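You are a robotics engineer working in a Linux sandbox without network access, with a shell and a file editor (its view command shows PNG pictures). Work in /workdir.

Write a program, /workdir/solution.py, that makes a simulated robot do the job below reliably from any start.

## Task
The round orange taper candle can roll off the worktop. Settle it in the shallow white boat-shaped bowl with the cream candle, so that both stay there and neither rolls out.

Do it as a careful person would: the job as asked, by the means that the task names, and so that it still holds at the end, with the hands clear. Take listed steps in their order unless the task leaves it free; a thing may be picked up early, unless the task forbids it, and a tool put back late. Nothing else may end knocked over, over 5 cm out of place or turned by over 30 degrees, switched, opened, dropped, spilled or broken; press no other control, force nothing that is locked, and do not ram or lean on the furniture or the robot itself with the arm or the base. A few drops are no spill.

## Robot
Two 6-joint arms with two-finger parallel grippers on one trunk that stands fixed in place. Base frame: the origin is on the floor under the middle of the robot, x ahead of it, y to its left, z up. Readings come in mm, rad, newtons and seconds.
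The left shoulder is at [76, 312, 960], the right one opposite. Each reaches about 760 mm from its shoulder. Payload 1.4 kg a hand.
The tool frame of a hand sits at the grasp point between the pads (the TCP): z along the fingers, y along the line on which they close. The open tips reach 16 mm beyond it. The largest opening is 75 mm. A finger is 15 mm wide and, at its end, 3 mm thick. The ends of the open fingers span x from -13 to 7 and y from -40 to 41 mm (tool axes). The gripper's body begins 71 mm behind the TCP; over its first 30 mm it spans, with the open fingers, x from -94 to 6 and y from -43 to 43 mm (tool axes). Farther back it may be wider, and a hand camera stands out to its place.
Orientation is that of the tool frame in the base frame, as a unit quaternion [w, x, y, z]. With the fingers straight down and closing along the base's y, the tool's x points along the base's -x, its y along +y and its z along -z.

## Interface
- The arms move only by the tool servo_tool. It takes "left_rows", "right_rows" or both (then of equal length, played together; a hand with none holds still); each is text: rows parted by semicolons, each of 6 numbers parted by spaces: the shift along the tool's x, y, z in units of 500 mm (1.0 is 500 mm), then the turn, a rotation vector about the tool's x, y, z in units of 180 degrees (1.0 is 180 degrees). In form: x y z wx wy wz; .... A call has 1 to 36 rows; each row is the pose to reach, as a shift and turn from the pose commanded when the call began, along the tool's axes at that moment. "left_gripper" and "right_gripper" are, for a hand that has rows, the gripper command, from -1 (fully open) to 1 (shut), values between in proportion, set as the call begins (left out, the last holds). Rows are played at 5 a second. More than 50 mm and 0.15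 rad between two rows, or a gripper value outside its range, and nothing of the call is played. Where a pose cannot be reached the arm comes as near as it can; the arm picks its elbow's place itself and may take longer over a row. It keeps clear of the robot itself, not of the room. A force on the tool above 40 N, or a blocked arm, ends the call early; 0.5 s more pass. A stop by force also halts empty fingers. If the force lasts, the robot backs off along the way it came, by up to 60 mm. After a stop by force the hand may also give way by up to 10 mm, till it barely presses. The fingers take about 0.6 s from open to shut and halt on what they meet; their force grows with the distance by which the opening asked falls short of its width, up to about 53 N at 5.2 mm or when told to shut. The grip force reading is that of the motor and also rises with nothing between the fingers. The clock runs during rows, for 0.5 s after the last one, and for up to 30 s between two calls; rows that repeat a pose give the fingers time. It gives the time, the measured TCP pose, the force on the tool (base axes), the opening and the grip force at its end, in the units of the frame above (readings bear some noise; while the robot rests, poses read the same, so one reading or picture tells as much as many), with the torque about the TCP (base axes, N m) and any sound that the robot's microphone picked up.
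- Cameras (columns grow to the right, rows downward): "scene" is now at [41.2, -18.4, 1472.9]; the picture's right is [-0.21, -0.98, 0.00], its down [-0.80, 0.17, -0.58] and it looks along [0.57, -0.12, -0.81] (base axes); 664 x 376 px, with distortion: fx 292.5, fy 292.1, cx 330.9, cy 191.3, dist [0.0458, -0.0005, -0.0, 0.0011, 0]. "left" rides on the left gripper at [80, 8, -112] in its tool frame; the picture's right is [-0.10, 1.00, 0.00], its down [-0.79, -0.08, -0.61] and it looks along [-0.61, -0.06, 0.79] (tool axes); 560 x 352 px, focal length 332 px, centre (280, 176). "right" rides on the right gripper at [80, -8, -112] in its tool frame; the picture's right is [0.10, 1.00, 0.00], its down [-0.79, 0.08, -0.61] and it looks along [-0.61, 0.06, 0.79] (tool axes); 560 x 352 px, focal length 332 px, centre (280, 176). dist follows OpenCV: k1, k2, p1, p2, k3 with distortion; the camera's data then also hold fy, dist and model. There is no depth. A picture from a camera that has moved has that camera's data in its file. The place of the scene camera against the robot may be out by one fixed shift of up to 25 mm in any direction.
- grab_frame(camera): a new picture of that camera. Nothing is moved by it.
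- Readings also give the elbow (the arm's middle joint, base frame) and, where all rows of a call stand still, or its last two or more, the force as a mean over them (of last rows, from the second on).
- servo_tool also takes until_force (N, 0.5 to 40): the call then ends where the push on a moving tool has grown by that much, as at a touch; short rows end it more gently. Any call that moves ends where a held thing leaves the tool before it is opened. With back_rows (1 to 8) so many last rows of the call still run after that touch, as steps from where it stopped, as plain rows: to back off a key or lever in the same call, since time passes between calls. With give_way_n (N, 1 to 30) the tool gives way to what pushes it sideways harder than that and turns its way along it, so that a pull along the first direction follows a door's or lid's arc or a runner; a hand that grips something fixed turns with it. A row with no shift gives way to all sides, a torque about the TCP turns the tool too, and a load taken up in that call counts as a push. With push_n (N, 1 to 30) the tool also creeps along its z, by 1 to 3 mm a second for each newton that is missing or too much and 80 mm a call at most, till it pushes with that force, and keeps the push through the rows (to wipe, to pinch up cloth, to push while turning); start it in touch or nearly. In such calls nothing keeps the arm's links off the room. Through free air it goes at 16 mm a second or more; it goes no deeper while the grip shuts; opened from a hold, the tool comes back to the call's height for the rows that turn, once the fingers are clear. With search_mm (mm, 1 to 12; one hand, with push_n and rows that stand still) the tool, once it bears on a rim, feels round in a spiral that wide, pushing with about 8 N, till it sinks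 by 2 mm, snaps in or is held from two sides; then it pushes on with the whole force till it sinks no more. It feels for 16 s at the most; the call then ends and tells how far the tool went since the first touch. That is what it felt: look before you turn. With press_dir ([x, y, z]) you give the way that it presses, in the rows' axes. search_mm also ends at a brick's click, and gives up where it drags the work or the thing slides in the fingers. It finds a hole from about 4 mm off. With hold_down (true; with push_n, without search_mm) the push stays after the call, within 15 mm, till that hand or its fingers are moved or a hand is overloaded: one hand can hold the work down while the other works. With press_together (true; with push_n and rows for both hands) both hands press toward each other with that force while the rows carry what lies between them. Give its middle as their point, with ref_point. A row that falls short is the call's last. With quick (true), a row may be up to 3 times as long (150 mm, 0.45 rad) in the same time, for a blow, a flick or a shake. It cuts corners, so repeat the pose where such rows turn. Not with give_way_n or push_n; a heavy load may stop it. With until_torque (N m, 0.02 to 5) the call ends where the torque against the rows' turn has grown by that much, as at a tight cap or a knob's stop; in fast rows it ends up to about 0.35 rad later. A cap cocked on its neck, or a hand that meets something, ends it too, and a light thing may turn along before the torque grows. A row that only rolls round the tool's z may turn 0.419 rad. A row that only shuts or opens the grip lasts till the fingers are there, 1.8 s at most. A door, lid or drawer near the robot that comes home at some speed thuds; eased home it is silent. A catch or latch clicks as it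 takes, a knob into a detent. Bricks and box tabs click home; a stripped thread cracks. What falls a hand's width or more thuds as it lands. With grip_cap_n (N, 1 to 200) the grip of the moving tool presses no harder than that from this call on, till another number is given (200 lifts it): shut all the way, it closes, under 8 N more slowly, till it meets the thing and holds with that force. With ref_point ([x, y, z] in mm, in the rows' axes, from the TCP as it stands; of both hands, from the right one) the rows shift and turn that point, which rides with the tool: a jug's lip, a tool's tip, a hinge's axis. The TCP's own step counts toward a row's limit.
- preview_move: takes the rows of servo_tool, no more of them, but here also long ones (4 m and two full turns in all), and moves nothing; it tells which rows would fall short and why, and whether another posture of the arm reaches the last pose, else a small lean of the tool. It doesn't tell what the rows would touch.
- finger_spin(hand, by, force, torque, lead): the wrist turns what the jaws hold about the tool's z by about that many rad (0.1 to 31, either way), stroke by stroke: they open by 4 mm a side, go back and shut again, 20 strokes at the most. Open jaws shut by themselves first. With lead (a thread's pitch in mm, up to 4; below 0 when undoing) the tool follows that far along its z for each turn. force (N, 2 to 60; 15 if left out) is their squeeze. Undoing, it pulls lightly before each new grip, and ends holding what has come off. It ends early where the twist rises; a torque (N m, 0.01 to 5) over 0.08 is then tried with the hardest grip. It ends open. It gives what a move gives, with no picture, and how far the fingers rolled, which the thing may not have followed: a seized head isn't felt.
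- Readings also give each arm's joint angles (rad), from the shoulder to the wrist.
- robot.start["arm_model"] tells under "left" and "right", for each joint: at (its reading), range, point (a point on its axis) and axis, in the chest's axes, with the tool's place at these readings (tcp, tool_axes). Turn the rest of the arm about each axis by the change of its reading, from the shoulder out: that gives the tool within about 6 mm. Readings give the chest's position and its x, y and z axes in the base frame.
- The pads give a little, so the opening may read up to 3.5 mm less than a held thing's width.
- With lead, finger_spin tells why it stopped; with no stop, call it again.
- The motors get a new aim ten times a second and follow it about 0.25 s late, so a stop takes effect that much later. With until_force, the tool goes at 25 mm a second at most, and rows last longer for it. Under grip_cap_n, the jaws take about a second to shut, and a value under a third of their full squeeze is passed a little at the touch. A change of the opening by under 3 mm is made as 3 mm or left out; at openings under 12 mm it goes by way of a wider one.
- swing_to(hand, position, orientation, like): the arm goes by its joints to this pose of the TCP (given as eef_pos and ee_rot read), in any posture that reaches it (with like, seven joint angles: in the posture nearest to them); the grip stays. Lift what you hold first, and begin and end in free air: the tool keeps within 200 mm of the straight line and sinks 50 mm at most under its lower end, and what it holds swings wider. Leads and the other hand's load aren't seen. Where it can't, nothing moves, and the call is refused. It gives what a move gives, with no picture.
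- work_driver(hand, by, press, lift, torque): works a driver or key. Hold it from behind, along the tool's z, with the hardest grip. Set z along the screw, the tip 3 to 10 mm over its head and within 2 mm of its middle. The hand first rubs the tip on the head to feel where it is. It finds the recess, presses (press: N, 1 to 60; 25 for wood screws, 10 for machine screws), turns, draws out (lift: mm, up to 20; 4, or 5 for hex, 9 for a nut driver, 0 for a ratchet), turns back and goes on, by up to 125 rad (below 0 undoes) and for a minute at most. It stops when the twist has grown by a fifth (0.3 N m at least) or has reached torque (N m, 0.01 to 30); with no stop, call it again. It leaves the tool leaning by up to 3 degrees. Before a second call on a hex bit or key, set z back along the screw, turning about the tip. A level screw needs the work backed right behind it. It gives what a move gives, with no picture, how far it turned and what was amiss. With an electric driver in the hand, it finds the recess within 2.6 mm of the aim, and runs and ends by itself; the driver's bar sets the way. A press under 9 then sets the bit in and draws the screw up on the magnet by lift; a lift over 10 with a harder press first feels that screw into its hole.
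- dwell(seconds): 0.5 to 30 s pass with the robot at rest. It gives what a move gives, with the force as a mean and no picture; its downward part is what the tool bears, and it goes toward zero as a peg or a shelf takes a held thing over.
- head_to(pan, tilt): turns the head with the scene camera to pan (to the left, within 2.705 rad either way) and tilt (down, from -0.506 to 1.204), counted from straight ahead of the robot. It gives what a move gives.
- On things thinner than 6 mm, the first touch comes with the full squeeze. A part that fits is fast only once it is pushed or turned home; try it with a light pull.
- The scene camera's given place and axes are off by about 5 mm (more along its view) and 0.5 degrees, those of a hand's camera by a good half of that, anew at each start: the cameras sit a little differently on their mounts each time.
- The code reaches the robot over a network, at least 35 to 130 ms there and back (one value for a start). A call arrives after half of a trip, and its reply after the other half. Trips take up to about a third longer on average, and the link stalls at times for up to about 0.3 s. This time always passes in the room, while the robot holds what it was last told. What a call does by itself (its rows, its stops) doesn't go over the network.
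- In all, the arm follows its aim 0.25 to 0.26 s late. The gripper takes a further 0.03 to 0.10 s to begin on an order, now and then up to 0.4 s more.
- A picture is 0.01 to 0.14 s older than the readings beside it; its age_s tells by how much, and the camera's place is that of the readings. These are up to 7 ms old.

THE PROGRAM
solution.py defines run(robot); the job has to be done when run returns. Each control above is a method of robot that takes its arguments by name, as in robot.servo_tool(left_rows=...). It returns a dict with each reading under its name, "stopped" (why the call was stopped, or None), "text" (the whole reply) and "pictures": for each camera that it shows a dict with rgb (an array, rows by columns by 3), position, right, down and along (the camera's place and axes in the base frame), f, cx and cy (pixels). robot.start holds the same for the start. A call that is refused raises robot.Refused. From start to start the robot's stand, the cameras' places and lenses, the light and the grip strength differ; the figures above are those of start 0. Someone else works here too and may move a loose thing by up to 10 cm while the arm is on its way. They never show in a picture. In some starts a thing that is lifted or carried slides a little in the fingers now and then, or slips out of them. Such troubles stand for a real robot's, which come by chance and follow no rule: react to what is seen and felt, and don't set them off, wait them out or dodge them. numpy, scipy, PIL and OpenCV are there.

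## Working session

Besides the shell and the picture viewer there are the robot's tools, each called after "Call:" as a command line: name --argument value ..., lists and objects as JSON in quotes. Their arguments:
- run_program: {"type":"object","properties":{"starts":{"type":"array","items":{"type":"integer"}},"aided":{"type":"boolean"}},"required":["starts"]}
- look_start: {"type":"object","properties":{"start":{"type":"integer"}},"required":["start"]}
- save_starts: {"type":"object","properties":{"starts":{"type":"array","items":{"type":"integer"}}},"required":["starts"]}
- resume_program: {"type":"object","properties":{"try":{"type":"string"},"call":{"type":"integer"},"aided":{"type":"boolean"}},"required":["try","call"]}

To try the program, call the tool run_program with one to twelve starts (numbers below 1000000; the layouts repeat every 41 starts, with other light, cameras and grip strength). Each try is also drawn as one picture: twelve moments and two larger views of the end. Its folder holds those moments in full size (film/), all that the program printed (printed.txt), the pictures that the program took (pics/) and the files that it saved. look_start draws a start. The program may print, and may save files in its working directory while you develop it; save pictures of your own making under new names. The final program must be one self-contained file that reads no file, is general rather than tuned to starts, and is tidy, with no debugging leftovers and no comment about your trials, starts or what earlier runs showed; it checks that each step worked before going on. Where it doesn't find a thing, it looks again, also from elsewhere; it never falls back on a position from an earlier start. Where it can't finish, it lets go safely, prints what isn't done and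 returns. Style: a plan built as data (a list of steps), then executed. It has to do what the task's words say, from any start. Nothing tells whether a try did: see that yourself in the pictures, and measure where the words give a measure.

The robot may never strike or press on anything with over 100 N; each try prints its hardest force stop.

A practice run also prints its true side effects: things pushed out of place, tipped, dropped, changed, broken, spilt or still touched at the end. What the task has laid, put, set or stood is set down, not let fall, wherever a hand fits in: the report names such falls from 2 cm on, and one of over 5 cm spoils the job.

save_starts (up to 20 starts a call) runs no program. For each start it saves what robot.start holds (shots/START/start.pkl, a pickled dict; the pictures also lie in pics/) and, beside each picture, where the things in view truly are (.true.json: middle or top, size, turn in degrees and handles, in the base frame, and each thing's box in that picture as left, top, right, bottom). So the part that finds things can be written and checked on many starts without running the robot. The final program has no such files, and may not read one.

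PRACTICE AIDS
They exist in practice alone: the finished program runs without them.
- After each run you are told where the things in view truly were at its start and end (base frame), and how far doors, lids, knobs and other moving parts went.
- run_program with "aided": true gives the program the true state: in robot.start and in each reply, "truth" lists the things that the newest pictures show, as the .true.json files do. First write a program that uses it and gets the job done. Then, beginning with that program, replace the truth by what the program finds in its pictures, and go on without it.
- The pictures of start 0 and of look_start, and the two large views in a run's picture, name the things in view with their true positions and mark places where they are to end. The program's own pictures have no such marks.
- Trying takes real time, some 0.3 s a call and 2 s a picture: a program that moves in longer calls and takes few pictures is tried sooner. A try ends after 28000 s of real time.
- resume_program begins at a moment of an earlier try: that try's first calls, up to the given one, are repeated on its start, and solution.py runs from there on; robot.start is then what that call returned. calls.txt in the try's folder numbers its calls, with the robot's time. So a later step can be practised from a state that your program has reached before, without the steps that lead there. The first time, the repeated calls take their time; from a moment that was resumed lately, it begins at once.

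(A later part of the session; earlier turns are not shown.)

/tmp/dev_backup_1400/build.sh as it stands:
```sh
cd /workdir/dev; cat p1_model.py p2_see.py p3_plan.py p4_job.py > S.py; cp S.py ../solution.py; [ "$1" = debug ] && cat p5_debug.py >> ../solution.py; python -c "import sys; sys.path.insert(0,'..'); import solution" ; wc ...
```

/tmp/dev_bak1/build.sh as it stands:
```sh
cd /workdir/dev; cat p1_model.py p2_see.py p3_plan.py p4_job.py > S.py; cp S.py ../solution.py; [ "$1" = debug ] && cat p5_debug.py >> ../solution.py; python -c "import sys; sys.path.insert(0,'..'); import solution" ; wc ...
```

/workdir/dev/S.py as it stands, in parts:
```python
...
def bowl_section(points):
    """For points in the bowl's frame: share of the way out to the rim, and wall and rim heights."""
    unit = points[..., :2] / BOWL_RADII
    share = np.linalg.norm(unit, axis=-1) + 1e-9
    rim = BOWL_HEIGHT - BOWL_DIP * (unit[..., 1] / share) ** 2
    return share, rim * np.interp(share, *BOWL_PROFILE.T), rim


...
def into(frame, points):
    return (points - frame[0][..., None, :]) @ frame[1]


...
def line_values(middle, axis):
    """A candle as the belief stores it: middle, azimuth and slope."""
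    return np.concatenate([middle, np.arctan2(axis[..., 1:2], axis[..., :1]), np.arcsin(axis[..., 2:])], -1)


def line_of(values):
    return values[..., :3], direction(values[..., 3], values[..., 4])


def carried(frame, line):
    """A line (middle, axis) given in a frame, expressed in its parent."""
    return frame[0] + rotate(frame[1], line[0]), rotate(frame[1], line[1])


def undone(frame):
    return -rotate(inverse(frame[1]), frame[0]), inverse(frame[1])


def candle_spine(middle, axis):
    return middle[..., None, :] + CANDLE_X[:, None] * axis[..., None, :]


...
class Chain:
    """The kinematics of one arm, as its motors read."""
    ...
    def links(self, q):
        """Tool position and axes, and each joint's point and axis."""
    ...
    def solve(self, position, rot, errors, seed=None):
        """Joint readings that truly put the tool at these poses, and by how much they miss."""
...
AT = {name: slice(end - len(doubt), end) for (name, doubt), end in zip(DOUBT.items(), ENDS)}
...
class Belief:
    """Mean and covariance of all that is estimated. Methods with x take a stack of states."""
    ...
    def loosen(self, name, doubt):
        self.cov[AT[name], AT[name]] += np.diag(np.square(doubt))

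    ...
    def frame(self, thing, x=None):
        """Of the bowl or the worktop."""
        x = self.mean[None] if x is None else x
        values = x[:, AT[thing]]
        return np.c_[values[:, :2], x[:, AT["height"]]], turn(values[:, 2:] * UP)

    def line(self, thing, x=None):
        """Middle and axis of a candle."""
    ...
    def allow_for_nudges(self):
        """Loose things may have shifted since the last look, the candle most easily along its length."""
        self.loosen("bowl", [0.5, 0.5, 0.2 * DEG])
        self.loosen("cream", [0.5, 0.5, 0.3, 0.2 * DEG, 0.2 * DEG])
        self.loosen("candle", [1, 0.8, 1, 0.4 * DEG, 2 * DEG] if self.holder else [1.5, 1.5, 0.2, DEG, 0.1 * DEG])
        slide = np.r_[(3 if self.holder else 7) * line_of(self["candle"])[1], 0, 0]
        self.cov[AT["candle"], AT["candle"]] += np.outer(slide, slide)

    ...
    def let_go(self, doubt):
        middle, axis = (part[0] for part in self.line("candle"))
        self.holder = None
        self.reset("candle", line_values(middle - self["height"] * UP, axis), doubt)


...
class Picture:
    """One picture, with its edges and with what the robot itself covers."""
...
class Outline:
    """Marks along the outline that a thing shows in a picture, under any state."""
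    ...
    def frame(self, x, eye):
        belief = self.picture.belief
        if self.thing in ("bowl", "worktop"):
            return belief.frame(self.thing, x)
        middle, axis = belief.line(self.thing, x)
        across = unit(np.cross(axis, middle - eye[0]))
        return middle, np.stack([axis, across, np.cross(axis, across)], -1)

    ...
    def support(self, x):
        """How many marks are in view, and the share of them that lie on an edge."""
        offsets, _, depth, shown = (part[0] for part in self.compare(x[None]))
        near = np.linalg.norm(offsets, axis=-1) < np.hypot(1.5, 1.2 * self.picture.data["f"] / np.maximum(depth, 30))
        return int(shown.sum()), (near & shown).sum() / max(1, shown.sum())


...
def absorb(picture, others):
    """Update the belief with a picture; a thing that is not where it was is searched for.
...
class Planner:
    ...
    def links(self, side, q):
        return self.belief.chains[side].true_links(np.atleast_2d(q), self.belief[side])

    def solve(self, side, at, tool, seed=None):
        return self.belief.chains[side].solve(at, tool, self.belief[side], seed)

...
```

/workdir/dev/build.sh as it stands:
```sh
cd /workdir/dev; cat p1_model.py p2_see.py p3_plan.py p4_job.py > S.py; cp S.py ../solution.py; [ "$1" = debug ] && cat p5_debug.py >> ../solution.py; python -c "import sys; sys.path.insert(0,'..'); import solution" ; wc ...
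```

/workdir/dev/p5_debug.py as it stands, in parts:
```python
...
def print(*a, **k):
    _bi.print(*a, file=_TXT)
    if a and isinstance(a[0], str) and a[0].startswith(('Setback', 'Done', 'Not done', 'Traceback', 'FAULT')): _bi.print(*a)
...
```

View /workdir/runs/016_start330/film.png

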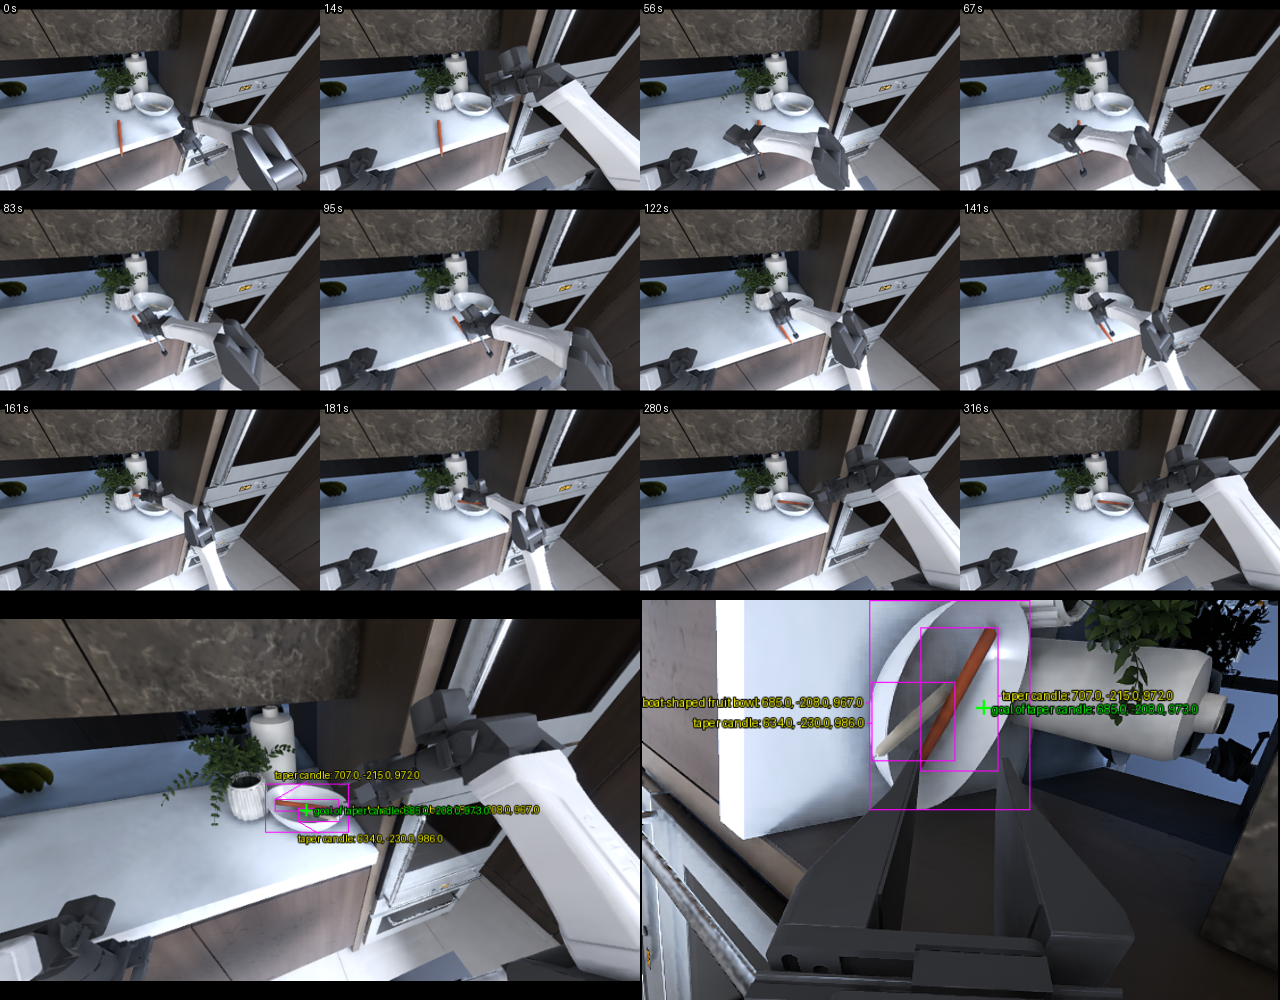

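```bash
cd /workdir; cp solution.py dev/solution_v016.py; cat runs/016_start330/calls.txt | cut -c1-150 | head -50; cat dev/t_shift.py; cat dev/t_replay.py
```

```text
1 1.1 s grab_frame
2 13.8 s servo_tool
3 13.9 s grab_frame
4 13.9 s grab_frame
5 45.7 s servo_tool
6 50.0 s servo_tool
7 50.1 s grab_frame
8 50.1 s grab_frame
9 54.4 s servo_tool
10 55.5 s servo_tool
11 55.6 s grab_frame
12 55.6 s grab_frame
13 58.9 s servo_tool
14 60.1 s servo_tool
15 61.2 s servo_tool
16 61.2 s grab_frame
17 61.3 s grab_frame
18 64.6 s servo_tool
19 65.8 s servo_tool
20 66.9 s servo_tool
21 69.1 s servo_tool
22 69.1 s grab_frame
23 69.2 s grab_frame
24 76.9 s servo_tool
25 76.9 s grab_frame
26 77.0 s grab_frame
27 82.6 s servo_tool
28 83.8 s servo_tool
29 83.8 s grab_frame
30 83.9 s grab_frame
31 87.2 s servo_tool
32 88.4 s servo_tool
33 89.5 s servo_tool
34 90.7 s servo_tool
35 91.8 s servo_tool
36 95.2 s servo_tool
37 100.7 s servo_tool
38 100.7 s grab_frame
39 100.8 s grab_frame
40 116.9 s servo_tool
41 122.2 s servo_tool
42 122.2 s grab_frame
43 122.3 s grab_frame
44 126.8 s servo_tool
45 127.9 s servo_tool
46 128.0 s grab_frame
47 128.0 s grab_frame
48 131.4 s servo_tool
49 132.6 s servo_tool
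50 133.7 s servo_tool
import sys,pickle,json,time,numpy as np
import S
np.set_printoptions(precision=0,suppress=True,linewidth=220)
d=lambda v,k:np.r_[v[:k],np.degrees(v[k:])]
D=S.DEG
class R:
    Refused=Exception
    def __init__(s,st): s.start=st
for i,dx,dy,da,bx,by in eval(sys.argv[1]):
    st=pickle.load(open(f'../shots/{i}/start.pkl','rb')); T=json.load(open(f'../shots/{i}/pics/000_scene.true.json'))['things']
    j=S.Job(R(st)); b=j.belief; P=j.planner; c=T[1]['centre']
    b.reset('height',920,[1]); b.reset('bowl',[c[0]+bx,c[1]+by,52.5*D],[1]*3); b.reset('worktop',[c[0]-232,c[1]-174,0],[1]*3); b.reset('cream',[-50.3,28,63,146*D,24.4*D],[1]*5); b.reset('candle',[c[0]-160+dx,c[1]+257+dy,8.6,np.pi+da*D,-1.4*D],[1]*5); b.known={'bowl','cream','candle','worktop'}
    j.surveyed=True; j.calibrated={'left','right'}
    out=f'{i} {(dx,dy,da,bx,by)} candle {d(b["candle"],3)[[0,1,3]]}:'; t=time.time()
    for k in range(4):
        try: steps=j.plan()
        except S.Setback as e: out+=' SETBACK '+str(e); break
        side,hold=steps[0][1:]
        if steps[3][0].__name__=='lower_into_bowl': out+=f' bowl {side} hold {d(hold,3)}'; break
        spot=steps[3][2]; m,a=P.lying_line(spot[None]); out+=f' shift {side} cost {P.goal_lying(side,b.line("candle"),hold)[1]:.0f}/{P.goal_lying(side,(m,a),hold)[1]:.0f} to {d(spot,2)};'
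        b.reset('candle',S.line_values(m[0]-[0,0,920],a[0]),[1]*5)
    print(out,'(%.0fs)'%(time.time()-t),flush=True)
import sys,pickle,glob,time,numpy as np,S
np.set_printoptions(precision=0,suppress=True,linewidth=220)
d=lambda v,k:np.r_[v[:k],np.degrees(v[k:])]
for run in sys.argv[1:]:
    st,log=pickle.load(open(f'../runs/{run}/log.pkl','rb'))[:2]; t0=time.time()
    i=0; notes=[]
    while i<len(log):
        j=i+1
        while j<len(log) and log[j]['reading']['t']==log[i]['reading']['t'] and log[j]['camera']!='scene': j+=1
        b=S.Belief(st); b.reading=log[i]['reading']; b.mean,b.cov,b.known,b.holder=log[i]['pre']; b.known=set(b.known)
        pics=[S.Picture(e['camera'],e['data'],b) for e in log[i:j]]
        for p in pics: S.absorb(p,[o for o in pics if o is not p])
        old=log[j-1]['post'][0]
        for t in ('bowl','candle','cream'):
            k=2 if t=='bowl' else 3; df=d(b[t]-old[S.AT[t]],k); df[k:]=(df[k:]+180)%360-180
            if np.abs(df).max()>5: notes.append(f'#{i} {t} pre {d(log[i]["pre"][0][S.AT[t]],k)} old {d(old[S.AT[t]],k)} new {d(b[t],k)}')
        i=j
    print(run,len(log),'%.0fs'%(time.time()-t0),*['\n    '+n for n in notes],flush=True)
```

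```bash
cd /workdir; tail -n +60 runs/016_start330/calls.txt | cut -c1-150; ls runs/016_start330/pics | tail -40; cd dev; sh build.sh debug
```

```text
60 153.2 s grab_frame
61 153.2 s grab_frame
62 160.9 s servo_tool
63 160.9 s grab_frame
64 161.0 s grab_frame
65 170.5 s servo_tool
66 171.7 s servo_tool
67 171.7 s grab_frame
68 171.8 s grab_frame
69 175.5 s servo_tool
70 176.6 s servo_tool
71 177.8 s servo_tool
72 181.3 s servo_tool
73 189.8 s servo_tool
74 189.8 s grab_frame
75 189.9 s grab_frame
76 219.9 s grab_frame
77 220.0 s grab_frame
78 250.0 s grab_frame
79 250.1 s grab_frame
80 280.2 s grab_frame
81 280.2 s grab_frame
82 310.3 s grab_frame
83 310.3 s grab_frame
84 316.0 s dwell
85 316.1 s grab_frame
86 316.1 s grab_frame
069_scene.json
069_scene.png
070_right.json
070_right.png
073_scene.json
073_scene.png
074_right.json
074_right.png
076_scene.json
076_scene.png
077_right.json
077_right.png
081_scene.json
081_scene.png
082_right.json
082_right.png
089_scene.json
089_scene.png
090_right.json
090_right.png
091_scene.json
091_scene.png
092_right.json
092_right.png
093_scene.json
093_scene.png
094_right.json
094_right.png
095_scene.json
095_scene.png
096_right.json
096_right.png
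097_scene.json
097_scene.png
098_right.json
098_right.png
100_scene.json
100_scene.png
101_right.json
101_right.png
1461 S.py
```

Call:
run_program --starts '[330]'

```text
start 330: the program ran to its end; ended at 193 s after 79 calls; force stops 0; side effects: none; picture: runs/017_start330/film.png
truly, at the start (base frame, mm): taper candle middle [525.0, 49.0, 929.0], turned -90.0 degrees; boat-shaped fruit bowl middle [685.0, -208.0, 967.0], turned -128.0 degrees; taper candle middle [634.0, -230.0, 986.0], turned -85.0 degrees
truly, at the end (base frame, mm): taper candle middle [707.0, -198.0, 979.0], turned 165.0 degrees; boat-shaped fruit bowl middle [685.0, -208.0, 967.0], turned -128.0 degrees; taper candle middle [634.0, -230.0, 986.0], turned -85.0 degrees
Done: both candles lie at rest in the bowl.
```

```bash
cd /workdir; python - <<'P'
from PIL import Image
r='runs/016_start330/pics/'
ims=[Image.open(r+n) for n in ('081_scene.png','082_right.png','089_scene.png','090_right.png')]
W=Image.new('RGB',(664+560,376*2))
for k,im in enumerate(ims): W.paste(im,((k%2)*664,(k//2)*376))
W.save('/tmp/a.png')
P
cat runs/016_start330/pics/090_right.json; echo; ls runs/016_start330; tail -32 runs/017_start330/dbg.txt | cut -c1-260
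```

```text
{"position": [307.3, -183.1, 1319.4], "right": [0.7122, 0.1326, 0.6893], "down": [-0.1093, -0.9491, 0.2955], "along": [0.6934, -0.2858, -0.6615], "f": 332.0, "cx": 280.0, "cy": 176.0, "age_s": 0.031}
calls.txt
film
film.png
pics
printed.txt
solution.py
   #25 scene t=152 bo:39/0.87 ca:16/0.94 cr:64/0.95 wo:27/1.00 h [929.3] bowl [ 681.8 -205.6   51.4] cand [ 690.  -204.7 1095.1 -117.1  -21. ] inbowl [   5.8   -5.8  165.8 -168.5  -21. ] hold [ 35.2   0.1 -16.4   0.2 -38.4] 
   #26 right t=152 bo:16/0.94 ca:27/1.00 cr!:0/0.00 wo!:0/0.00 h [929.3] bowl [ 682.  -205.5   51.4] cand [ 692.1 -204.4 1092.6 -116.9  -21.1] inbowl [   7.2   -7.2  163.4 -168.3  -21.1] hold [ 34.3  -0.9 -15.9   0.1 -37.6] 
    goal_in_bowl (array([  8.7,  56.2,  43. ,  24. ,  67.2, -57.1]), array([  26.2,  -16.9,   53.9, -161.2,  -12.6,   42.8]), np.float64(0.0)) (0.7s)
    plan_route [34. 33. 31. 30. 29. 27. 26. 25. 24. 21. 17. 14. 12.  9.  6.  3.] (2.2s)
    send (8, 'err', array([2.5, 1.1, 2.5]), 'F', [-3.1, -0.1, -0.5], 'gap', 17.7) (0.0s)
   #27 scene t=158 bo:30/0.80 ca:16/0.81 cr:22/1.00 wo:25/1.00 h [929.3] bowl [ 680.7 -206.    54.3] cand [ 713.9 -198.7 1019.  -112.8  -15.6] inbowl [  25.3  -22.7   89.7 -167.1  -15.6] hold [ 34.2  -0.7 -15.8   0.  -37.8] 
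   #28 right t=158 bo:19/0.95 ca:25/1.00 cr!:4/0.00 wo!:0/0.00 h [929.2] bowl [ 681.9 -204.7   52.4] cand [ 713.6 -198.8 1020.1 -113.2  -15.3] inbowl [  24.   -21.5   90.9 -165.6  -15.3] hold [ 34.1  -0.7 -15.6   0.1 -38.4] 
    goal_in_bowl (array([  8.7,  56.4,  42.4,  24.8,  66.9, -57.5]), array([  25.2,  -16.7,   54. , -162.2,  -11.7,   42.6]), np.float64(0.2)) (0.6s)
    plan_route [21. 20. 18. 15. 13. 10. 10. 10. 11. 10.  8.  8.  8.  7.  5.  4.] (1.8s)
    send (10, 'err', array([ 1.3,  0.7, -2.6]), 'F', [-5.4, -0.2, -1.6], 'gap', 17.7) (0.0s)
    send (3, 'err', array([-0.5, -0.1,  1.5]), 'F', [-2.2, -0.9, -1.0], 'gap', 17.7) (0.0s)
    send (3, 'err', array([ 0.7, -1.2,  0.2]), 'F', [-4.5, -0.7, 0.1], 'gap', 17.7) (0.0s)
   #29 scene t=170 bo:34/0.91 ca:15/0.80 cr!:2/1.00 wo:25/1.00 h [929.2] bowl [ 681.5 -205.6   52. ] cand [ 711.5 -197.2  983.1 -109.9  -11.6] inbowl [  25.1  -18.5   53.9 -161.9  -11.6] hold [ 35.5  -0.6 -16.7   0.1 -38.5] 
   #30 right t=170 bo:17/0.59 ca:25/1.00 cr:14/1.00 wo!:0/0.00 h [928.8] bowl [ 684.4 -203.8   52. ] cand [ 709.5 -196.1  984.1 -109.4  -12.2] inbowl [  21.5  -15.    55.4 -161.5  -12.2] hold [ 32.7  -0.6 -15.7   0.2 -38.1] 
release right
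open_up right
    set_fingers (('right', 32.0), 31.7, 0.0) (0.0s)
withdraw right
    send (3, 'err', array([ 0.6, -0.6, -3.6]), 'F', [-1.7, 0.9, -2.0], 'gap', 31.7) (0.0s)
    send (3, 'err', array([0.8, 0.1, 1.6]), 'F', [11.0, 1.0, -0.7], 'gap', 31.7) (0.0s)
    send (3, 'err', array([-0.5,  0.4,  0.3]), 'F', [0.9, 0.8, 0.8], 'gap', 31.7) (0.0s)
    send (15, 'err', array([ 2.8, -0.7,  4.5]), 'F', [6.1, 0.3, 0.6], 'gap', 31.7) (0.0s)
stand_by right
    plan_route [22. 37. 54. 65. 65. 65. 65. 58. 47. 39. 42. 40. 42. 48. 57. 65.] (1.9s)
    send (17, 'err', array([0.4, 2.6, 7.9]), 'F', [3.0, 1.2, 2.8], 'gap', 31.7) (0.0s)
survey
   #31 scene t=188 bo:62/0.90 ca:64/0.98 cr:45/0.89 wo:43/1.00 h [928.7] bowl [ 684.5 -203.6   51.5] cand [ 707.7 -196.3  980.6 -109.7  -12.9] inbowl [  20.2  -13.6   51.9 -161.2  -12.9]  
   #32 right t=188 bo:52/0.98 ca:53/1.00 cr:46/0.76 wo:14/1.00 h [928.6] bowl [ 684.4 -203.5   51.8] cand [ 706.  -196.9  981.3 -110.4  -12.7] inbowl [  18.5  -12.9   52.6 -162.2  -12.7]  
stays_at_rest
   #33 scene t=193 bo:62/0.90 ca:64/0.95 cr:46/0.93 wo:43/1.00 h [928.6] bowl [ 684.5 -203.6   51.8] cand [ 706.3 -196.4  981.3 -110.5  -12.5] inbowl [  19.1  -12.7   52.7 -162.2  -12.5]  
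   #34 right t=193 bo:52/0.98 ca:54/1.00 cr:47/0.72 wo:14/1.00 h [928.5] bowl [ 684.5 -203.4   51.8] cand [ 705.8 -197.1  981.3 -110.7  -12.4] inbowl [  18.1  -12.9   52.8 -162.6  -12.4]  
Done: both candles lie at rest in the bowl.
```

View /tmp/a.png

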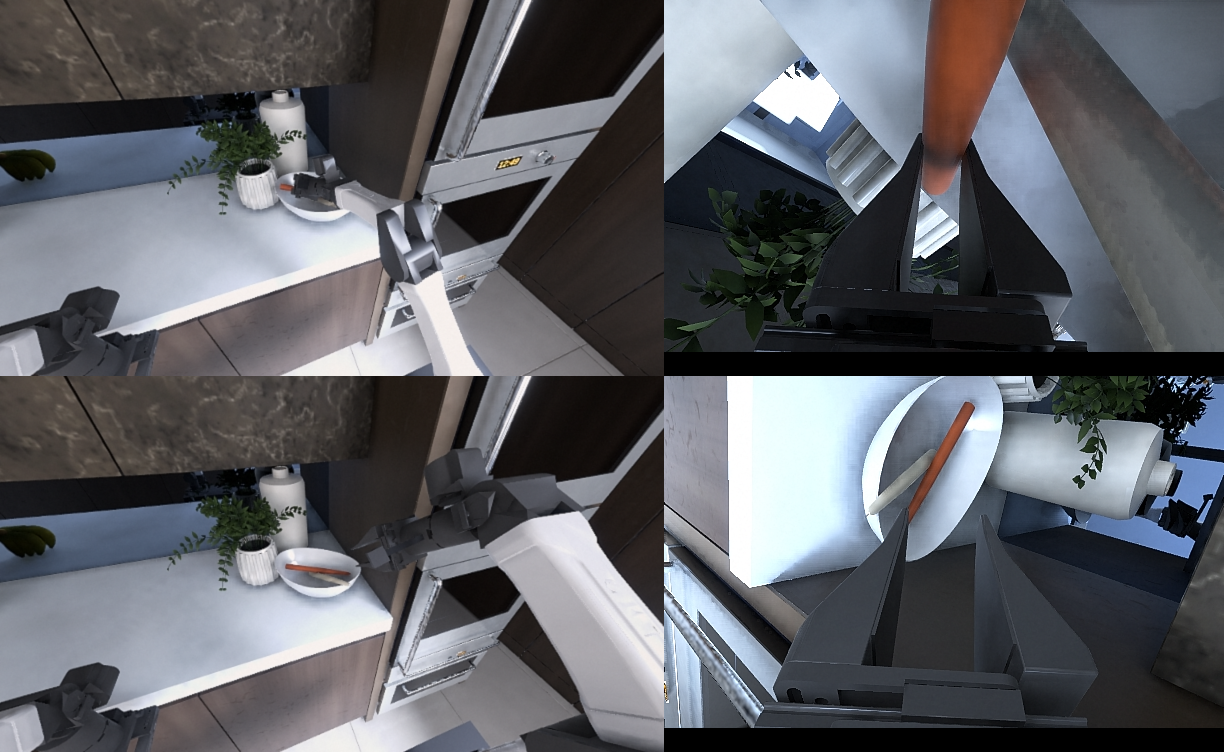

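View /workdir/runs/017_start330/film.png

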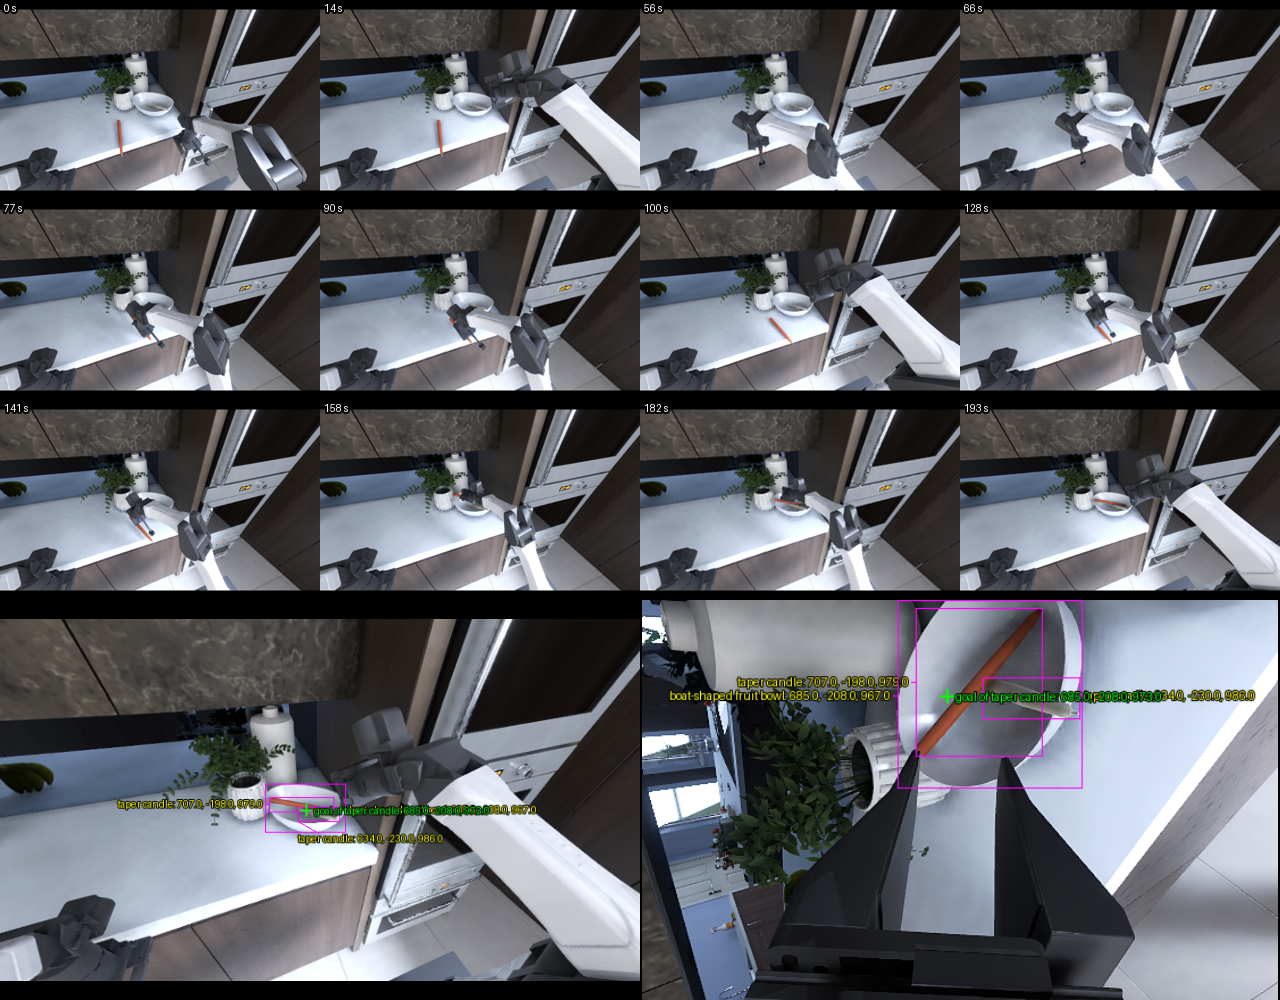

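```bash
cd /workdir/dev; cat > t_330.py <<'P'
import sys,pickle,json,glob,numpy as np,S
from PIL import Image
np.set_printoptions(precision=1,suppress=True,linewidth=220)
d=lambda v,k:np.r_[v[:k],np.degrees(v[k:])]
st,log=pickle.load(open('../runs/017_start330/log.pkl','rb'))
def load(n):
    D=json.load(open(f'../runs/016_start330/pics/{n}.json')); D['rgb']=np.array(Image.open(f'../runs/016_start330/pics/{n}.png').convert('RGB')); return D
def joints_for(b,data):
    e=log[32]; ch=b.chains['right']; q0=np.array(e['reading']['right_joint angles'])[S.Chain.JOINTS]
    at,tool=(p[0] for p in ch.links(q0[None])[:2]); R=lambda D:np.array([D[k] for k in('right','down','along')]).T
    mp=(np.array(e['data']['position'])-at)@tool; mr=tool.T@R(e['data'])
    T=S.Rotation.from_matrix(R(data)@mr.T).as_matrix(); P=np.array(data['position'])-T@mp
    q,m=ch.solve(P[None],T[None],np.zeros(15),q0)
    for _ in range(3): q,m=ch.solve(P[None],T[None],np.zeros(15),q[0])
    full=np.zeros(7); full[S.Chain.JOINTS]=q[0]; return list(full),m
def show(b,tag,p=None,seen=()):
    rel=S.line_values(*(x[0] for x in S.carried(S.undone(b.frame('bowl')),b.line('candle'))))
    sup=' '.join('%s%s:%d/%.2f'%(t[:2],'' if t in seen else '!',*S.Outline(p,t,b.mean).support(b.mean)) for t in S.THINGS) if p else ''
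    print(tag,sup,'h',b['height'],'bowl',d(b['bowl'],2),'cand',d(rel,3),'sd',d(np.sqrt(np.diag(b.cov)[S.AT['candle']]),3),'cream',d(b['cream'],3))
if __name__=='__main__':
  for seed in range(int(sys.argv[1])):
    S.RNG=np.random.default_rng(seed)
    b=S.Belief(st); b.mean,b.cov,b.known,b.holder=log[29]['pre']; b.known=set(b.known); b.mean=b.mean.copy(); b.cov=b.cov.copy()
    for k,(s,r) in enumerate([('076_scene','077_right'),('081_scene','082_right'),('089_scene','090_right'),('091_scene','092_right'),('093_scene','094_right')]):
        if k==2: b.let_go(S.FREE_CANDLE_DOUBT); b.loosen('right',S.ARM_DRIFT*1.3); show(b,'let go')
        ds,dr=load(s),load(r); b.reading=dict(log[29]['reading']); b.reading['right_joint angles'],m=joints_for(b,dr); b.reading['right_finger_gap']=17.7 if k<2 else 31.7
        if k==0: b.loosen('right',S.ARM_DRIFT*.5); b.loosen('candle',[15,1,15,.02,.15])
        b.allow_for_nudges()
        pics=[S.Picture('scene',ds,b),S.Picture('right',dr,b)]
        for p in pics: seen=S.absorb(p,[o for o in pics if o is not p]); show(b,p.camera[:5],p,seen)
    print()
P
python t_330.py 2
```

```text
scene bo:29/0.72 ca:16/0.94 cr:24/1.00 wo:25/1.00 h [929.2] bowl [ 682.1 -204.5   52.3] cand [  26.1  -20.2   90.1 -164.8  -12.5] sd [ 8.4  1.7 11.6  1.3  7.9] cream [-51.8  26.8  62.1 146.5  23.7]
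right bo:18/0.89 ca:26/1.00 cr!:2/0.00 wo!:0/0.00 h [929.1] bowl [ 682.5 -204.4   52.2] cand [  23.8  -18.    93.3 -163.1  -14. ] sd [3.6 1.  3.  0.6 1.1] cream [-51.8  26.9  62.1 146.5  23.7]
scene bo:34/0.88 ca:16/0.88 cr!:2/1.00 wo:25/1.00 h [929.1] bowl [ 682.1 -205.    52.1] cand [  22.2  -20.1   55.7 -161.9  -11.8] sd [3.4 1.3 3.  0.7 2.3] cream [-51.8  26.9  62.1 146.5  23.7]
right bo!:17/0.24 ca:26/1.00 cr:15/0.93 wo!:0/0.00 h [928.7] bowl [ 683.7 -203.6   51.8] cand [  20.3  -18.4   56.2 -161.7  -12. ] sd [2.9 1.  2.6 0.5 0.9] cream [-51.3  27.2  62.9 146.3  23.8]
let go  h [928.7] bowl [ 683.7 -203.6   51.8] cand [  20.3  -18.4   56.2 -161.7  -12. ] sd [8. 8. 8. 5. 5.] cream [-51.3  27.2  62.9 146.3  23.8]
scene bo:80/0.95 ca:59/0.97 cr:45/0.84 wo:50/0.98 h [928.5] bowl [ 685.4 -201.3   51.9] cand [   1.2  -21.    48.1 -160.5   -9.7] sd [6.7 4.9 5.3 4.  3.2] cream [-51.2  27.3  62.8 146.2  23.7]
right bo!:68/0.10 ca!:59/0.00 cr!:64/0.00 wo!:38/0.00 h [928.5] bowl [ 685.4 -201.3   51.9] cand [   1.2  -21.    48.1 -160.5   -9.7] sd [6.7 4.9 5.3 4.  3.2] cream [-51.2  27.3  62.8 146.2  23.7]
scene bo:80/0.95 ca:59/0.98 cr:45/0.84 wo:50/0.98 h [928.6] bowl [ 685.2 -201.6   51.9] cand [   0.4  -21.4   47.8 -160.6   -9.5] sd [6.8 5.  5.3 4.  3.2] cream [-51.1  27.3  62.8 146.2  23.7]
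right bo!:68/0.13 ca!:59/0.00 cr!:64/0.00 wo!:38/0.00 h [928.6] bowl [ 685.2 -201.6   51.9] cand [   0.4  -21.4   47.8 -160.6   -9.5] sd [6.8 5.  5.3 4.  3.2] cream [-51.1  27.3  62.8 146.2  23.7]
scene bo:80/0.95 ca:59/0.98 cr:45/0.87 wo:50/0.98 h [928.6] bowl [ 685.  -201.7   51.9] cand [   0.6  -21.5   47.7 -160.8   -9.4] sd [6.8 5.1 5.2 4.1 3.1] cream [-51.1  27.4  62.8 146.2  23.6]
right bo!:69/0.14 ca!:59/0.00 cr!:64/0.00 wo!:38/0.00 h [928.6] bowl [ 685.  -201.7   51.9] cand [   0.6  -21.5   47.7 -160.8   -9.4] sd [6.8 5.1 5.2 4.1 3.1] cream [-51.1  27.4  62.8 146.2  23.6]

scene bo:29/0.72 ca:16/0.94 cr:24/1.00 wo:25/1.00 h [929.2] bowl [ 682.1 -204.5   52.3] cand [  26.1  -20.2   90.1 -164.8  -12.5] sd [ 8.4  1.7 11.6  1.3  7.9] cream [-51.8  26.8  62.1 146.5  23.7]
right bo:18/0.89 ca:26/1.00 cr!:2/0.00 wo!:0/0.00 h [929.1] bowl [ 682.4 -204.4   52.2] cand [  23.8  -18.    93.4 -163.1  -14. ] sd [3.6 1.  3.  0.6 1.1] cream [-51.8  26.9  62.1 146.5  23.7]
scene bo:34/0.88 ca:16/0.88 cr!:2/1.00 wo:25/1.00 h [929.1] bowl [ 682.  -205.    52.1] cand [  22.2  -20.1   55.8 -161.8  -11.8] sd [3.4 1.3 3.  0.7 2.3] cream [-51.8  26.9  62.1 146.5  23.7]
right bo!:17/0.24 ca:26/1.00 cr:15/0.93 wo!:0/0.00 h [928.7] bowl [ 683.7 -203.6   51.8] cand [  20.3  -18.4   56.2 -161.7  -11.9] sd [2.9 1.  2.6 0.5 0.9] cream [-51.3  27.2  62.9 146.3  23.8]
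let go  h [928.7] bowl [ 683.7 -203.6   51.8] cand [  20.3  -18.4   56.2 -161.7  -11.9] sd [8. 8. 8. 5. 5.] cream [-51.3  27.2  62.9 146.3  23.8]
scene bo:80/0.95 ca:59/0.97 cr:45/0.84 wo:50/0.98 h [928.5] bowl [ 685.4 -201.3   51.9] cand [   1.1  -21.    48.1 -160.5   -9.7] sd [6.7 4.9 5.3 4.  3.2] cream [-51.2  27.3  62.8 146.2  23.7]
right bo!:68/0.10 ca!:59/0.00 cr!:64/0.00 wo!:38/0.00 h [928.5] bowl [ 685.4 -201.3   51.9] cand [   1.1  -21.    48.1 -160.5   -9.7] sd [6.7 4.9 5.3 4.  3.2] cream [-51.2  27.3  62.8 146.2  23.7]
scene bo:80/0.95 ca:59/0.98 cr:45/0.84 wo:50/0.98 h [928.6] bowl [ 685.2 -201.6   51.9] cand [   0.4  -21.4   47.8 -160.7   -9.5] sd [6.8 5.  5.3 4.  3.2] cream [-51.1  27.3  62.8 146.2  23.7]
right bo!:68/0.13 ca!:59/0.00 cr!:64/0.00 wo!:38/0.00 h [928.6] bowl [ 685.2 -201.6   51.9] cand [   0.4  -21.4   47.8 -160.7   -9.5] sd [6.8 5.  5.3 4.  3.2] cream [-51.1  27.3  62.8 146.2  23.7]
scene bo:80/0.95 ca:59/0.98 cr:45/0.87 wo:50/0.98 h [928.6] bowl [ 685.  -201.8   51.9] cand [   0.6  -21.5   47.7 -160.8   -9.4] sd [6.8 5.1 5.2 4.1 3.1] cream [-51.1  27.4  62.8 146.2  23.6]
right bo!:69/0.14 ca!:59/0.00 cr!:64/0.00 wo!:38/0.00 h [928.6] bowl [ 685.  -201.8   51.9] cand [   0.6  -21.5   47.7 -160.8   -9.4] sd [6.8 5.1 5.2 4.1 3.1] cream [-51.1  27.4  62.8 146.2  23.6]
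```

```bash
cd /workdir/dev; python - <<'P'
import re
s=open('t_330.py').read()
s=s.replace("""    q,m=ch.solve(P[None],T[None],np.zeros(15),q0)
    for _ in range(3): q,m=ch.solve(P[None],T[None],np.zeros(15),q[0])
""","""    q=np.random.default_rng(1).uniform([-.3,-.6,.5,-.5,.6,-1.7],[1.3,1,2.3,2,2.5,1.7],(60,6))
    for _ in range(4): q,m=ch.solve(np.tile(P,(60,1)),np.tile(T,(60,1,1)),np.zeros(15),q)
    q,m=q[[np.argmin(m)]],m.min(); print('q',np.degrees(q[0]),m)
""")
open('t_330.py','w').write(s)
P
python t_330.py 2
```

```text
q [  8.8  55.4  37.9  26.4  67.7 -55.4] 1.610177049386755e-13
scene bo:29/0.72 ca:16/0.94 cr:24/1.00 wo:25/1.00 h [929.2] bowl [ 682.1 -204.5   52.3] cand [  26.1  -20.2   90.1 -164.8  -12.5] sd [ 8.4  1.7 11.6  1.3  7.9] cream [-51.8  26.8  62.1 146.5  23.7]
right bo:18/0.89 ca:26/1.00 cr!:2/0.00 wo!:0/0.00 h [929.1] bowl [ 682.5 -204.4   52.2] cand [  23.8  -18.    93.3 -163.1  -14. ] sd [3.6 1.  3.  0.6 1.1] cream [-51.8  26.9  62.1 146.5  23.7]
q [  8.5  56.9  41.5  24.5  66.7 -57.3] 1.237701757299991e-13
scene bo:34/0.88 ca:16/0.88 cr!:2/1.00 wo:25/1.00 h [929.1] bowl [ 682.1 -205.    52.1] cand [  22.2  -20.1   55.7 -161.9  -11.8] sd [3.4 1.3 3.  0.7 2.3] cream [-51.8  26.9  62.1 146.5  23.7]
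right bo!:17/0.24 ca:26/1.00 cr:15/0.93 wo!:0/0.00 h [928.7] bowl [ 683.7 -203.6   51.8] cand [  20.3  -18.4   56.2 -161.7  -12. ] sd [2.9 1.  2.6 0.5 0.9] cream [-51.3  27.2  62.9 146.3  23.8]
let go  h [928.7] bowl [ 683.7 -203.6   51.8] cand [  20.3  -18.4   56.2 -161.7  -12. ] sd [8. 8. 8. 5. 5.] cream [-51.3  27.2  62.9 146.3  23.8]
q [-4.  -0.4 62.4 78.1 66.6 84.1] 8.677971856026505e-14
scene bo:67/0.94 ca:59/0.97 cr:45/0.84 wo:50/0.98 h [928.5] bowl [ 685.6 -201.    51.8] cand [   0.9  -21.    48.1 -160.4   -9.7] sd [6.7 4.9 5.3 4.  3.2] cream [-51.3  27.2  62.8 146.3  23.8]
right bo:59/0.97 ca:49/1.00 cr:52/0.85 wo:26/0.85 h [927.8] bowl [ 684.5 -201.7   52.8] cand [   2.   -24.4   45.4 -165.3   -6.8] sd [6.  4.7 4.5 2.8 2.4] cream [-51.6  27.5  62.6 146.5  23.8]
q [-4.1 -0.4 62.3 78.2 66.5 84.1] 1.180064947057348e-13
scene bo:70/0.97 ca:61/1.00 cr:44/0.82 wo:50/0.98 h [927.8] bowl [ 684.3 -201.6   52.7] cand [   2.6  -24.3   45.2 -165.2   -6.7] sd [6.  5.1 4.4 2.9 2.4] cream [-51.5  27.5  62.5 146.5  23.7]
right bo:58/0.97 ca:50/1.00 cr:51/0.86 wo:26/0.81 h [927.9] bowl [ 684.3 -201.9   52.8] cand [   2.7  -24.5   45.2 -165.9   -6.4] sd [5.6 4.7 4.  2.5 2.2] cream [-52.   27.6  62.5 146.7  23.7]
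q [-4.1 -0.4 62.3 78.3 66.5 84.3] 6.633117085598746e-14
scene bo:70/0.97 ca:61/0.98 cr:45/0.80 wo:50/0.98 h [927.9] bowl [ 684.1 -201.9   52.7] cand [   3.2  -24.4   45.1 -165.8   -6.3] sd [5.7 5.1 3.9 2.7 2.2] cream [-51.9  27.6  62.4 146.7  23.6]
right bo:58/0.95 ca:50/1.00 cr:50/0.88 wo:26/0.81 h [928.] bowl [ 684.2 -201.8   52.6] cand [   3.2  -24.3   45.3 -166.1   -6. ] sd [5.4 4.7 3.7 2.4 2.1] cream [-51.9  27.5  62.4 146.7  23.7]

q [  8.8  55.4  37.9  26.4  67.7 -55.4] 1.610177049386755e-13
scene bo:29/0.72 ca:16/0.94 cr:24/1.00 wo:25/1.00 h [929.2] bowl [ 682.1 -204.5   52.3] cand [  26.1  -20.2   90.1 -164.8  -12.5] sd [ 8.4  1.7 11.6  1.3  7.9] cream [-51.8  26.8  62.1 146.5  23.7]
right bo:18/0.89 ca:26/1.00 cr!:2/0.00 wo!:0/0.00 h [929.1] bowl [ 682.4 -204.4   52.2] cand [  23.8  -18.    93.4 -163.1  -14. ] sd [3.6 1.  3.  0.6 1.1] cream [-51.8  26.9  62.1 146.5  23.7]
q [  8.5  56.9  41.5  24.5  66.7 -57.3] 1.237701757299991e-13
scene bo:34/0.88 ca:16/0.88 cr!:2/1.00 wo:25/1.00 h [929.1] bowl [ 682.  -205.    52.1] cand [  22.2  -20.1   55.8 -161.8  -11.8] sd [3.4 1.3 3.  0.7 2.3] cream [-51.8  26.9  62.1 146.5  23.7]
right bo!:17/0.24 ca:26/1.00 cr:15/0.93 wo!:0/0.00 h [928.7] bowl [ 683.7 -203.6   51.8] cand [  20.3  -18.4   56.2 -161.7  -11.9] sd [2.9 1.  2.6 0.5 0.9] cream [-51.3  27.2  62.9 146.3  23.8]
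let go  h [928.7] bowl [ 683.7 -203.6   51.8] cand [  20.3  -18.4   56.2 -161.7  -11.9] sd [8. 8. 8. 5. 5.] cream [-51.3  27.2  62.9 146.3  23.8]
q [-4.  -0.4 62.4 78.1 66.6 84.1] 8.677971856026505e-14
scene bo:67/0.94 ca:59/0.97 cr:45/0.84 wo:50/0.98 h [928.5] bowl [ 685.6 -201.    51.8] cand [   0.9  -21.    48.1 -160.4   -9.7] sd [6.7 4.9 5.3 4.  3.2] cream [-51.3  27.2  62.8 146.3  23.8]
right bo:59/0.97 ca:49/1.00 cr:52/0.85 wo:26/0.85 h [927.8] bowl [ 684.5 -201.7   52.8] cand [   2.   -24.4   45.5 -165.3   -6.8] sd [6.  4.7 4.5 2.8 2.4] cream [-51.6  27.5  62.6 146.5  23.8]
q [-4.1 -0.4 62.3 78.2 66.5 84.1] 1.180064947057348e-13
scene bo:70/0.97 ca:61/1.00 cr:44/0.82 wo:50/0.98 h [927.8] bowl [ 684.3 -201.6   52.7] cand [   2.6  -24.3   45.3 -165.2   -6.7] sd [6.  5.1 4.4 2.9 2.4] cream [-51.5  27.5  62.5 146.5  23.7]
right bo:58/0.97 ca:50/1.00 cr:51/0.86 wo:26/0.81 h [927.9] bowl [ 684.3 -201.9   52.8] cand [   2.7  -24.5   45.3 -165.9   -6.3] sd [5.6 4.7 4.  2.5 2.2] cream [-52.   27.6  62.5 146.7  23.7]
q [-4.1 -0.4 62.3 78.3 66.5 84.3] 6.633117085598746e-14
scene bo:70/0.97 ca:61/0.98 cr:45/0.80 wo:50/0.98 h [927.9] bowl [ 684.1 -201.9   52.7] cand [   3.2  -24.3   45.2 -165.8   -6.3] sd [5.7 5.1 3.9 2.7 2.2] cream [-51.9  27.6  62.4 146.7  23.6]
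right bo:58/0.95 ca:50/1.00 cr:50/0.88 wo:26/0.81 h [928.] bowl [ 684.2 -201.8   52.6] cand [   3.2  -24.3   45.3 -166.1   -6. ] sd [5.4 4.7 3.7 2.4 2.1] cream [-51.9  27.5  62.4 146.7  23.7]
```

```bash
cd /workdir/dev; cat > t_inb.py <<'P'
import sys,pickle,glob,numpy as np,S
np.set_printoptions(precision=2,suppress=True,linewidth=220)
def nums(spine):
    pts=np.array([spine[np.argmin(np.abs(S.CANDLE_X-S.BALANCE_POINT))],spine[np.argmin(spine[:,2])]]); sh,w,r=S.bowl_section(pts)
    return f'share {sh} below rim {(r-pts[:,2]).round()} above wall {(pts[:,2]-w).round()}'
print('replayed 330:',nums(S.candle_spine(*S.line_of(np.array([2,-24.4,45.4,-165.3*S.DEG,-6.8*S.DEG])))))
for f in sorted(glob.glob('../runs/01[3457]_*/log.pkl')):
    st,log=pickle.load(open(f,'rb'))[:2]; b=S.Belief(st); b.reading=log[-1]['reading']; b.mean,b.cov,b.known,b.holder=log[-1]['post']
    print(f.split('/')[2],*[t+' '+nums(S.into(b.frame('bowl'),S.candle_spine(*b.line(t)))[0]) for t in('candle','cream')])
P
python t_inb.py
```

```text
replayed 330: share [0.22 0.87] below rim [38. 59.] above wall [ 47. -10.]
013_start100 candle share [0.22 0.77] below rim [43. 54.] above wall [46. 14.] cream share [0.77 0.4 ] below rim [13. 73.] above wall [55. 19.]
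013_start101 candle share [0.24 0.74] below rim [38. 60.] above wall [50. 14.] cream share [0.32 0.37] below rim [34. 71.] above wall [57. 17.]
013_start102 candle share [0.19 0.76] below rim [42. 50.] above wall [46. 23.] cream share [0.33 0.35] below rim [33. 72.] above wall [57. 17.]
013_start103 candle share [0.23 0.77] below rim [39. 55.] above wall [48. 15.] cream share [0.33 0.36] below rim [34. 71.] above wall [57. 17.]
013_start104 candle share [0.22 0.77] below rim [37. 54.] above wall [47. 17.] cream share [0.32 0.36] below rim [34. 72.] above wall [57. 16.]
013_start105 candle share [0.21 0.79] below rim [37. 47.] above wall [50. 19.] cream share [0.32 0.37] below rim [34. 71.] above wall [57. 17.]
013_start106 candle share [0.24 0.74] below rim [39. 56.] above wall [50. 17.] cream share [0.33 0.36] below rim [32. 70.] above wall [59. 17.]
013_start107 candle share [0.23 0.78] below rim [38. 52.] above wall [48. 16.] cream share [0.33 0.36] below rim [34. 71.] above wall [57. 17.]
013_start108 candle share [0.19 0.74] below rim [38. 50.] above wall [48. 26.] cream share [0.33 0.36] below rim [33. 71.] above wall [57. 17.]
013_start109 candle share [0.26 0.74] below rim [41. 62.] above wall [49. 11.] cream share [0.33 0.36] below rim [33. 71.] above wall [58. 17.]
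013_start110 candle share [0.25 0.7 ] below rim [39. 59.] above wall [51. 19.] cream share [0.33 0.35] below rim [32. 71.] above wall [59. 17.]
013_start111 candle share [0.21 0.79] below rim [39. 46.] above wall [48. 19.] cream share [0.33 0.36] below rim [34. 71.] above wall [57. 17.]
014_start123 candle share [0.22 0.79] below rim [37. 54.] above wall [49. 12.] cream share [0.33 0.36] below rim [34. 71.] above wall [57. 16.]
014_start126 candle share [0.21 0.79] below rim [37. 46.] above wall [49. 20.] cream share [0.33 0.36] below rim [33. 71.] above wall [57. 17.]
014_start129 candle share [0.2 0.8] below rim [36. 48.] above wall [49. 16.] cream share [0.31 0.37] below rim [34. 72.] above wall [57. 16.]
014_start132 candle share [0.23 0.77] below rim [36. 53.] above wall [49. 17.] cream share [0.32 0.36] below rim [34. 72.] above wall [57. 16.]
014_start135 candle share [0.21 0.81] below rim [36. 48.] above wall [49. 16.] cream share [0.32 0.37] below rim [34. 71.] above wall [57. 17.]
014_start141 candle share [0.24 0.73] below rim [38. 57.] above wall [51. 18.] cream share [0.33 0.36] below rim [33. 70.] above wall [58. 18.]
014_start147 candle share [0.22 0.77] below rim [38. 50.] above wall [49. 18.] cream share [0.32 0.37] below rim [34. 71.] above wall [57. 17.]
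014_start150 candle share [0.24 0.73] below rim [39. 58.] above wall [51. 16.] cream share [0.32 0.37] below rim [34. 71.] above wall [57. 17.]
014_start200 candle share [0.22 0.76] below rim [40. 49.] above wall [49. 21.] cream share [0.32 0.36] below rim [34. 72.] above wall [57. 16.]
014_start201 candle share [0.21 0.78] below rim [38. 48.] above wall [49. 20.] cream share [0.33 0.36] below rim [34. 71.] above wall [57. 16.]
014_start202 candle share [0.23 0.77] below rim [40. 50.] above wall [48. 19.] cream share [0.32 0.36] below rim [35. 72.] above wall [56. 16.]
014_start203 candle share [0.24 0.69] below rim [34. 66.] above wall [56. 13.] cream share [0.8  0.48] below rim [ 9. 68.] above wall [54. 22.]
015_start17 candle share [0.23 0.77] below rim [39. 56.] above wall [48. 13.] cream share [0.32 0.37] below rim [34. 71.] above wall [57. 16.]
015_start19 candle share [0.23 0.75] below rim [39. 56.] above wall [50. 16.] cream share [0.33 0.36] below rim [34. 71.] above wall [57. 16.]
015_start21 candle share [0.23 0.79] below rim [38. 51.] above wall [48. 15.] cream share [0.32 0.37] below rim [35. 71.] above wall [56. 16.]
015_start23 candle share [0.23 0.75] below rim [38. 60.] above wall [49. 13.] cream share [0.32 0.37] below rim [34. 72.] above wall [57. 16.]
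015_start25 candle share [0.25 0.73] below rim [37. 63.] above wall [50. 12.] cream share [0.33 0.36] below rim [34. 71.] above wall [57. 17.]
017_start330 candle share [0.22 0.73] below rim [38. 63.] above wall [56. 11.] cream share [0.36 0.34] below rim [32. 68.] above wall [59. 19.]
```

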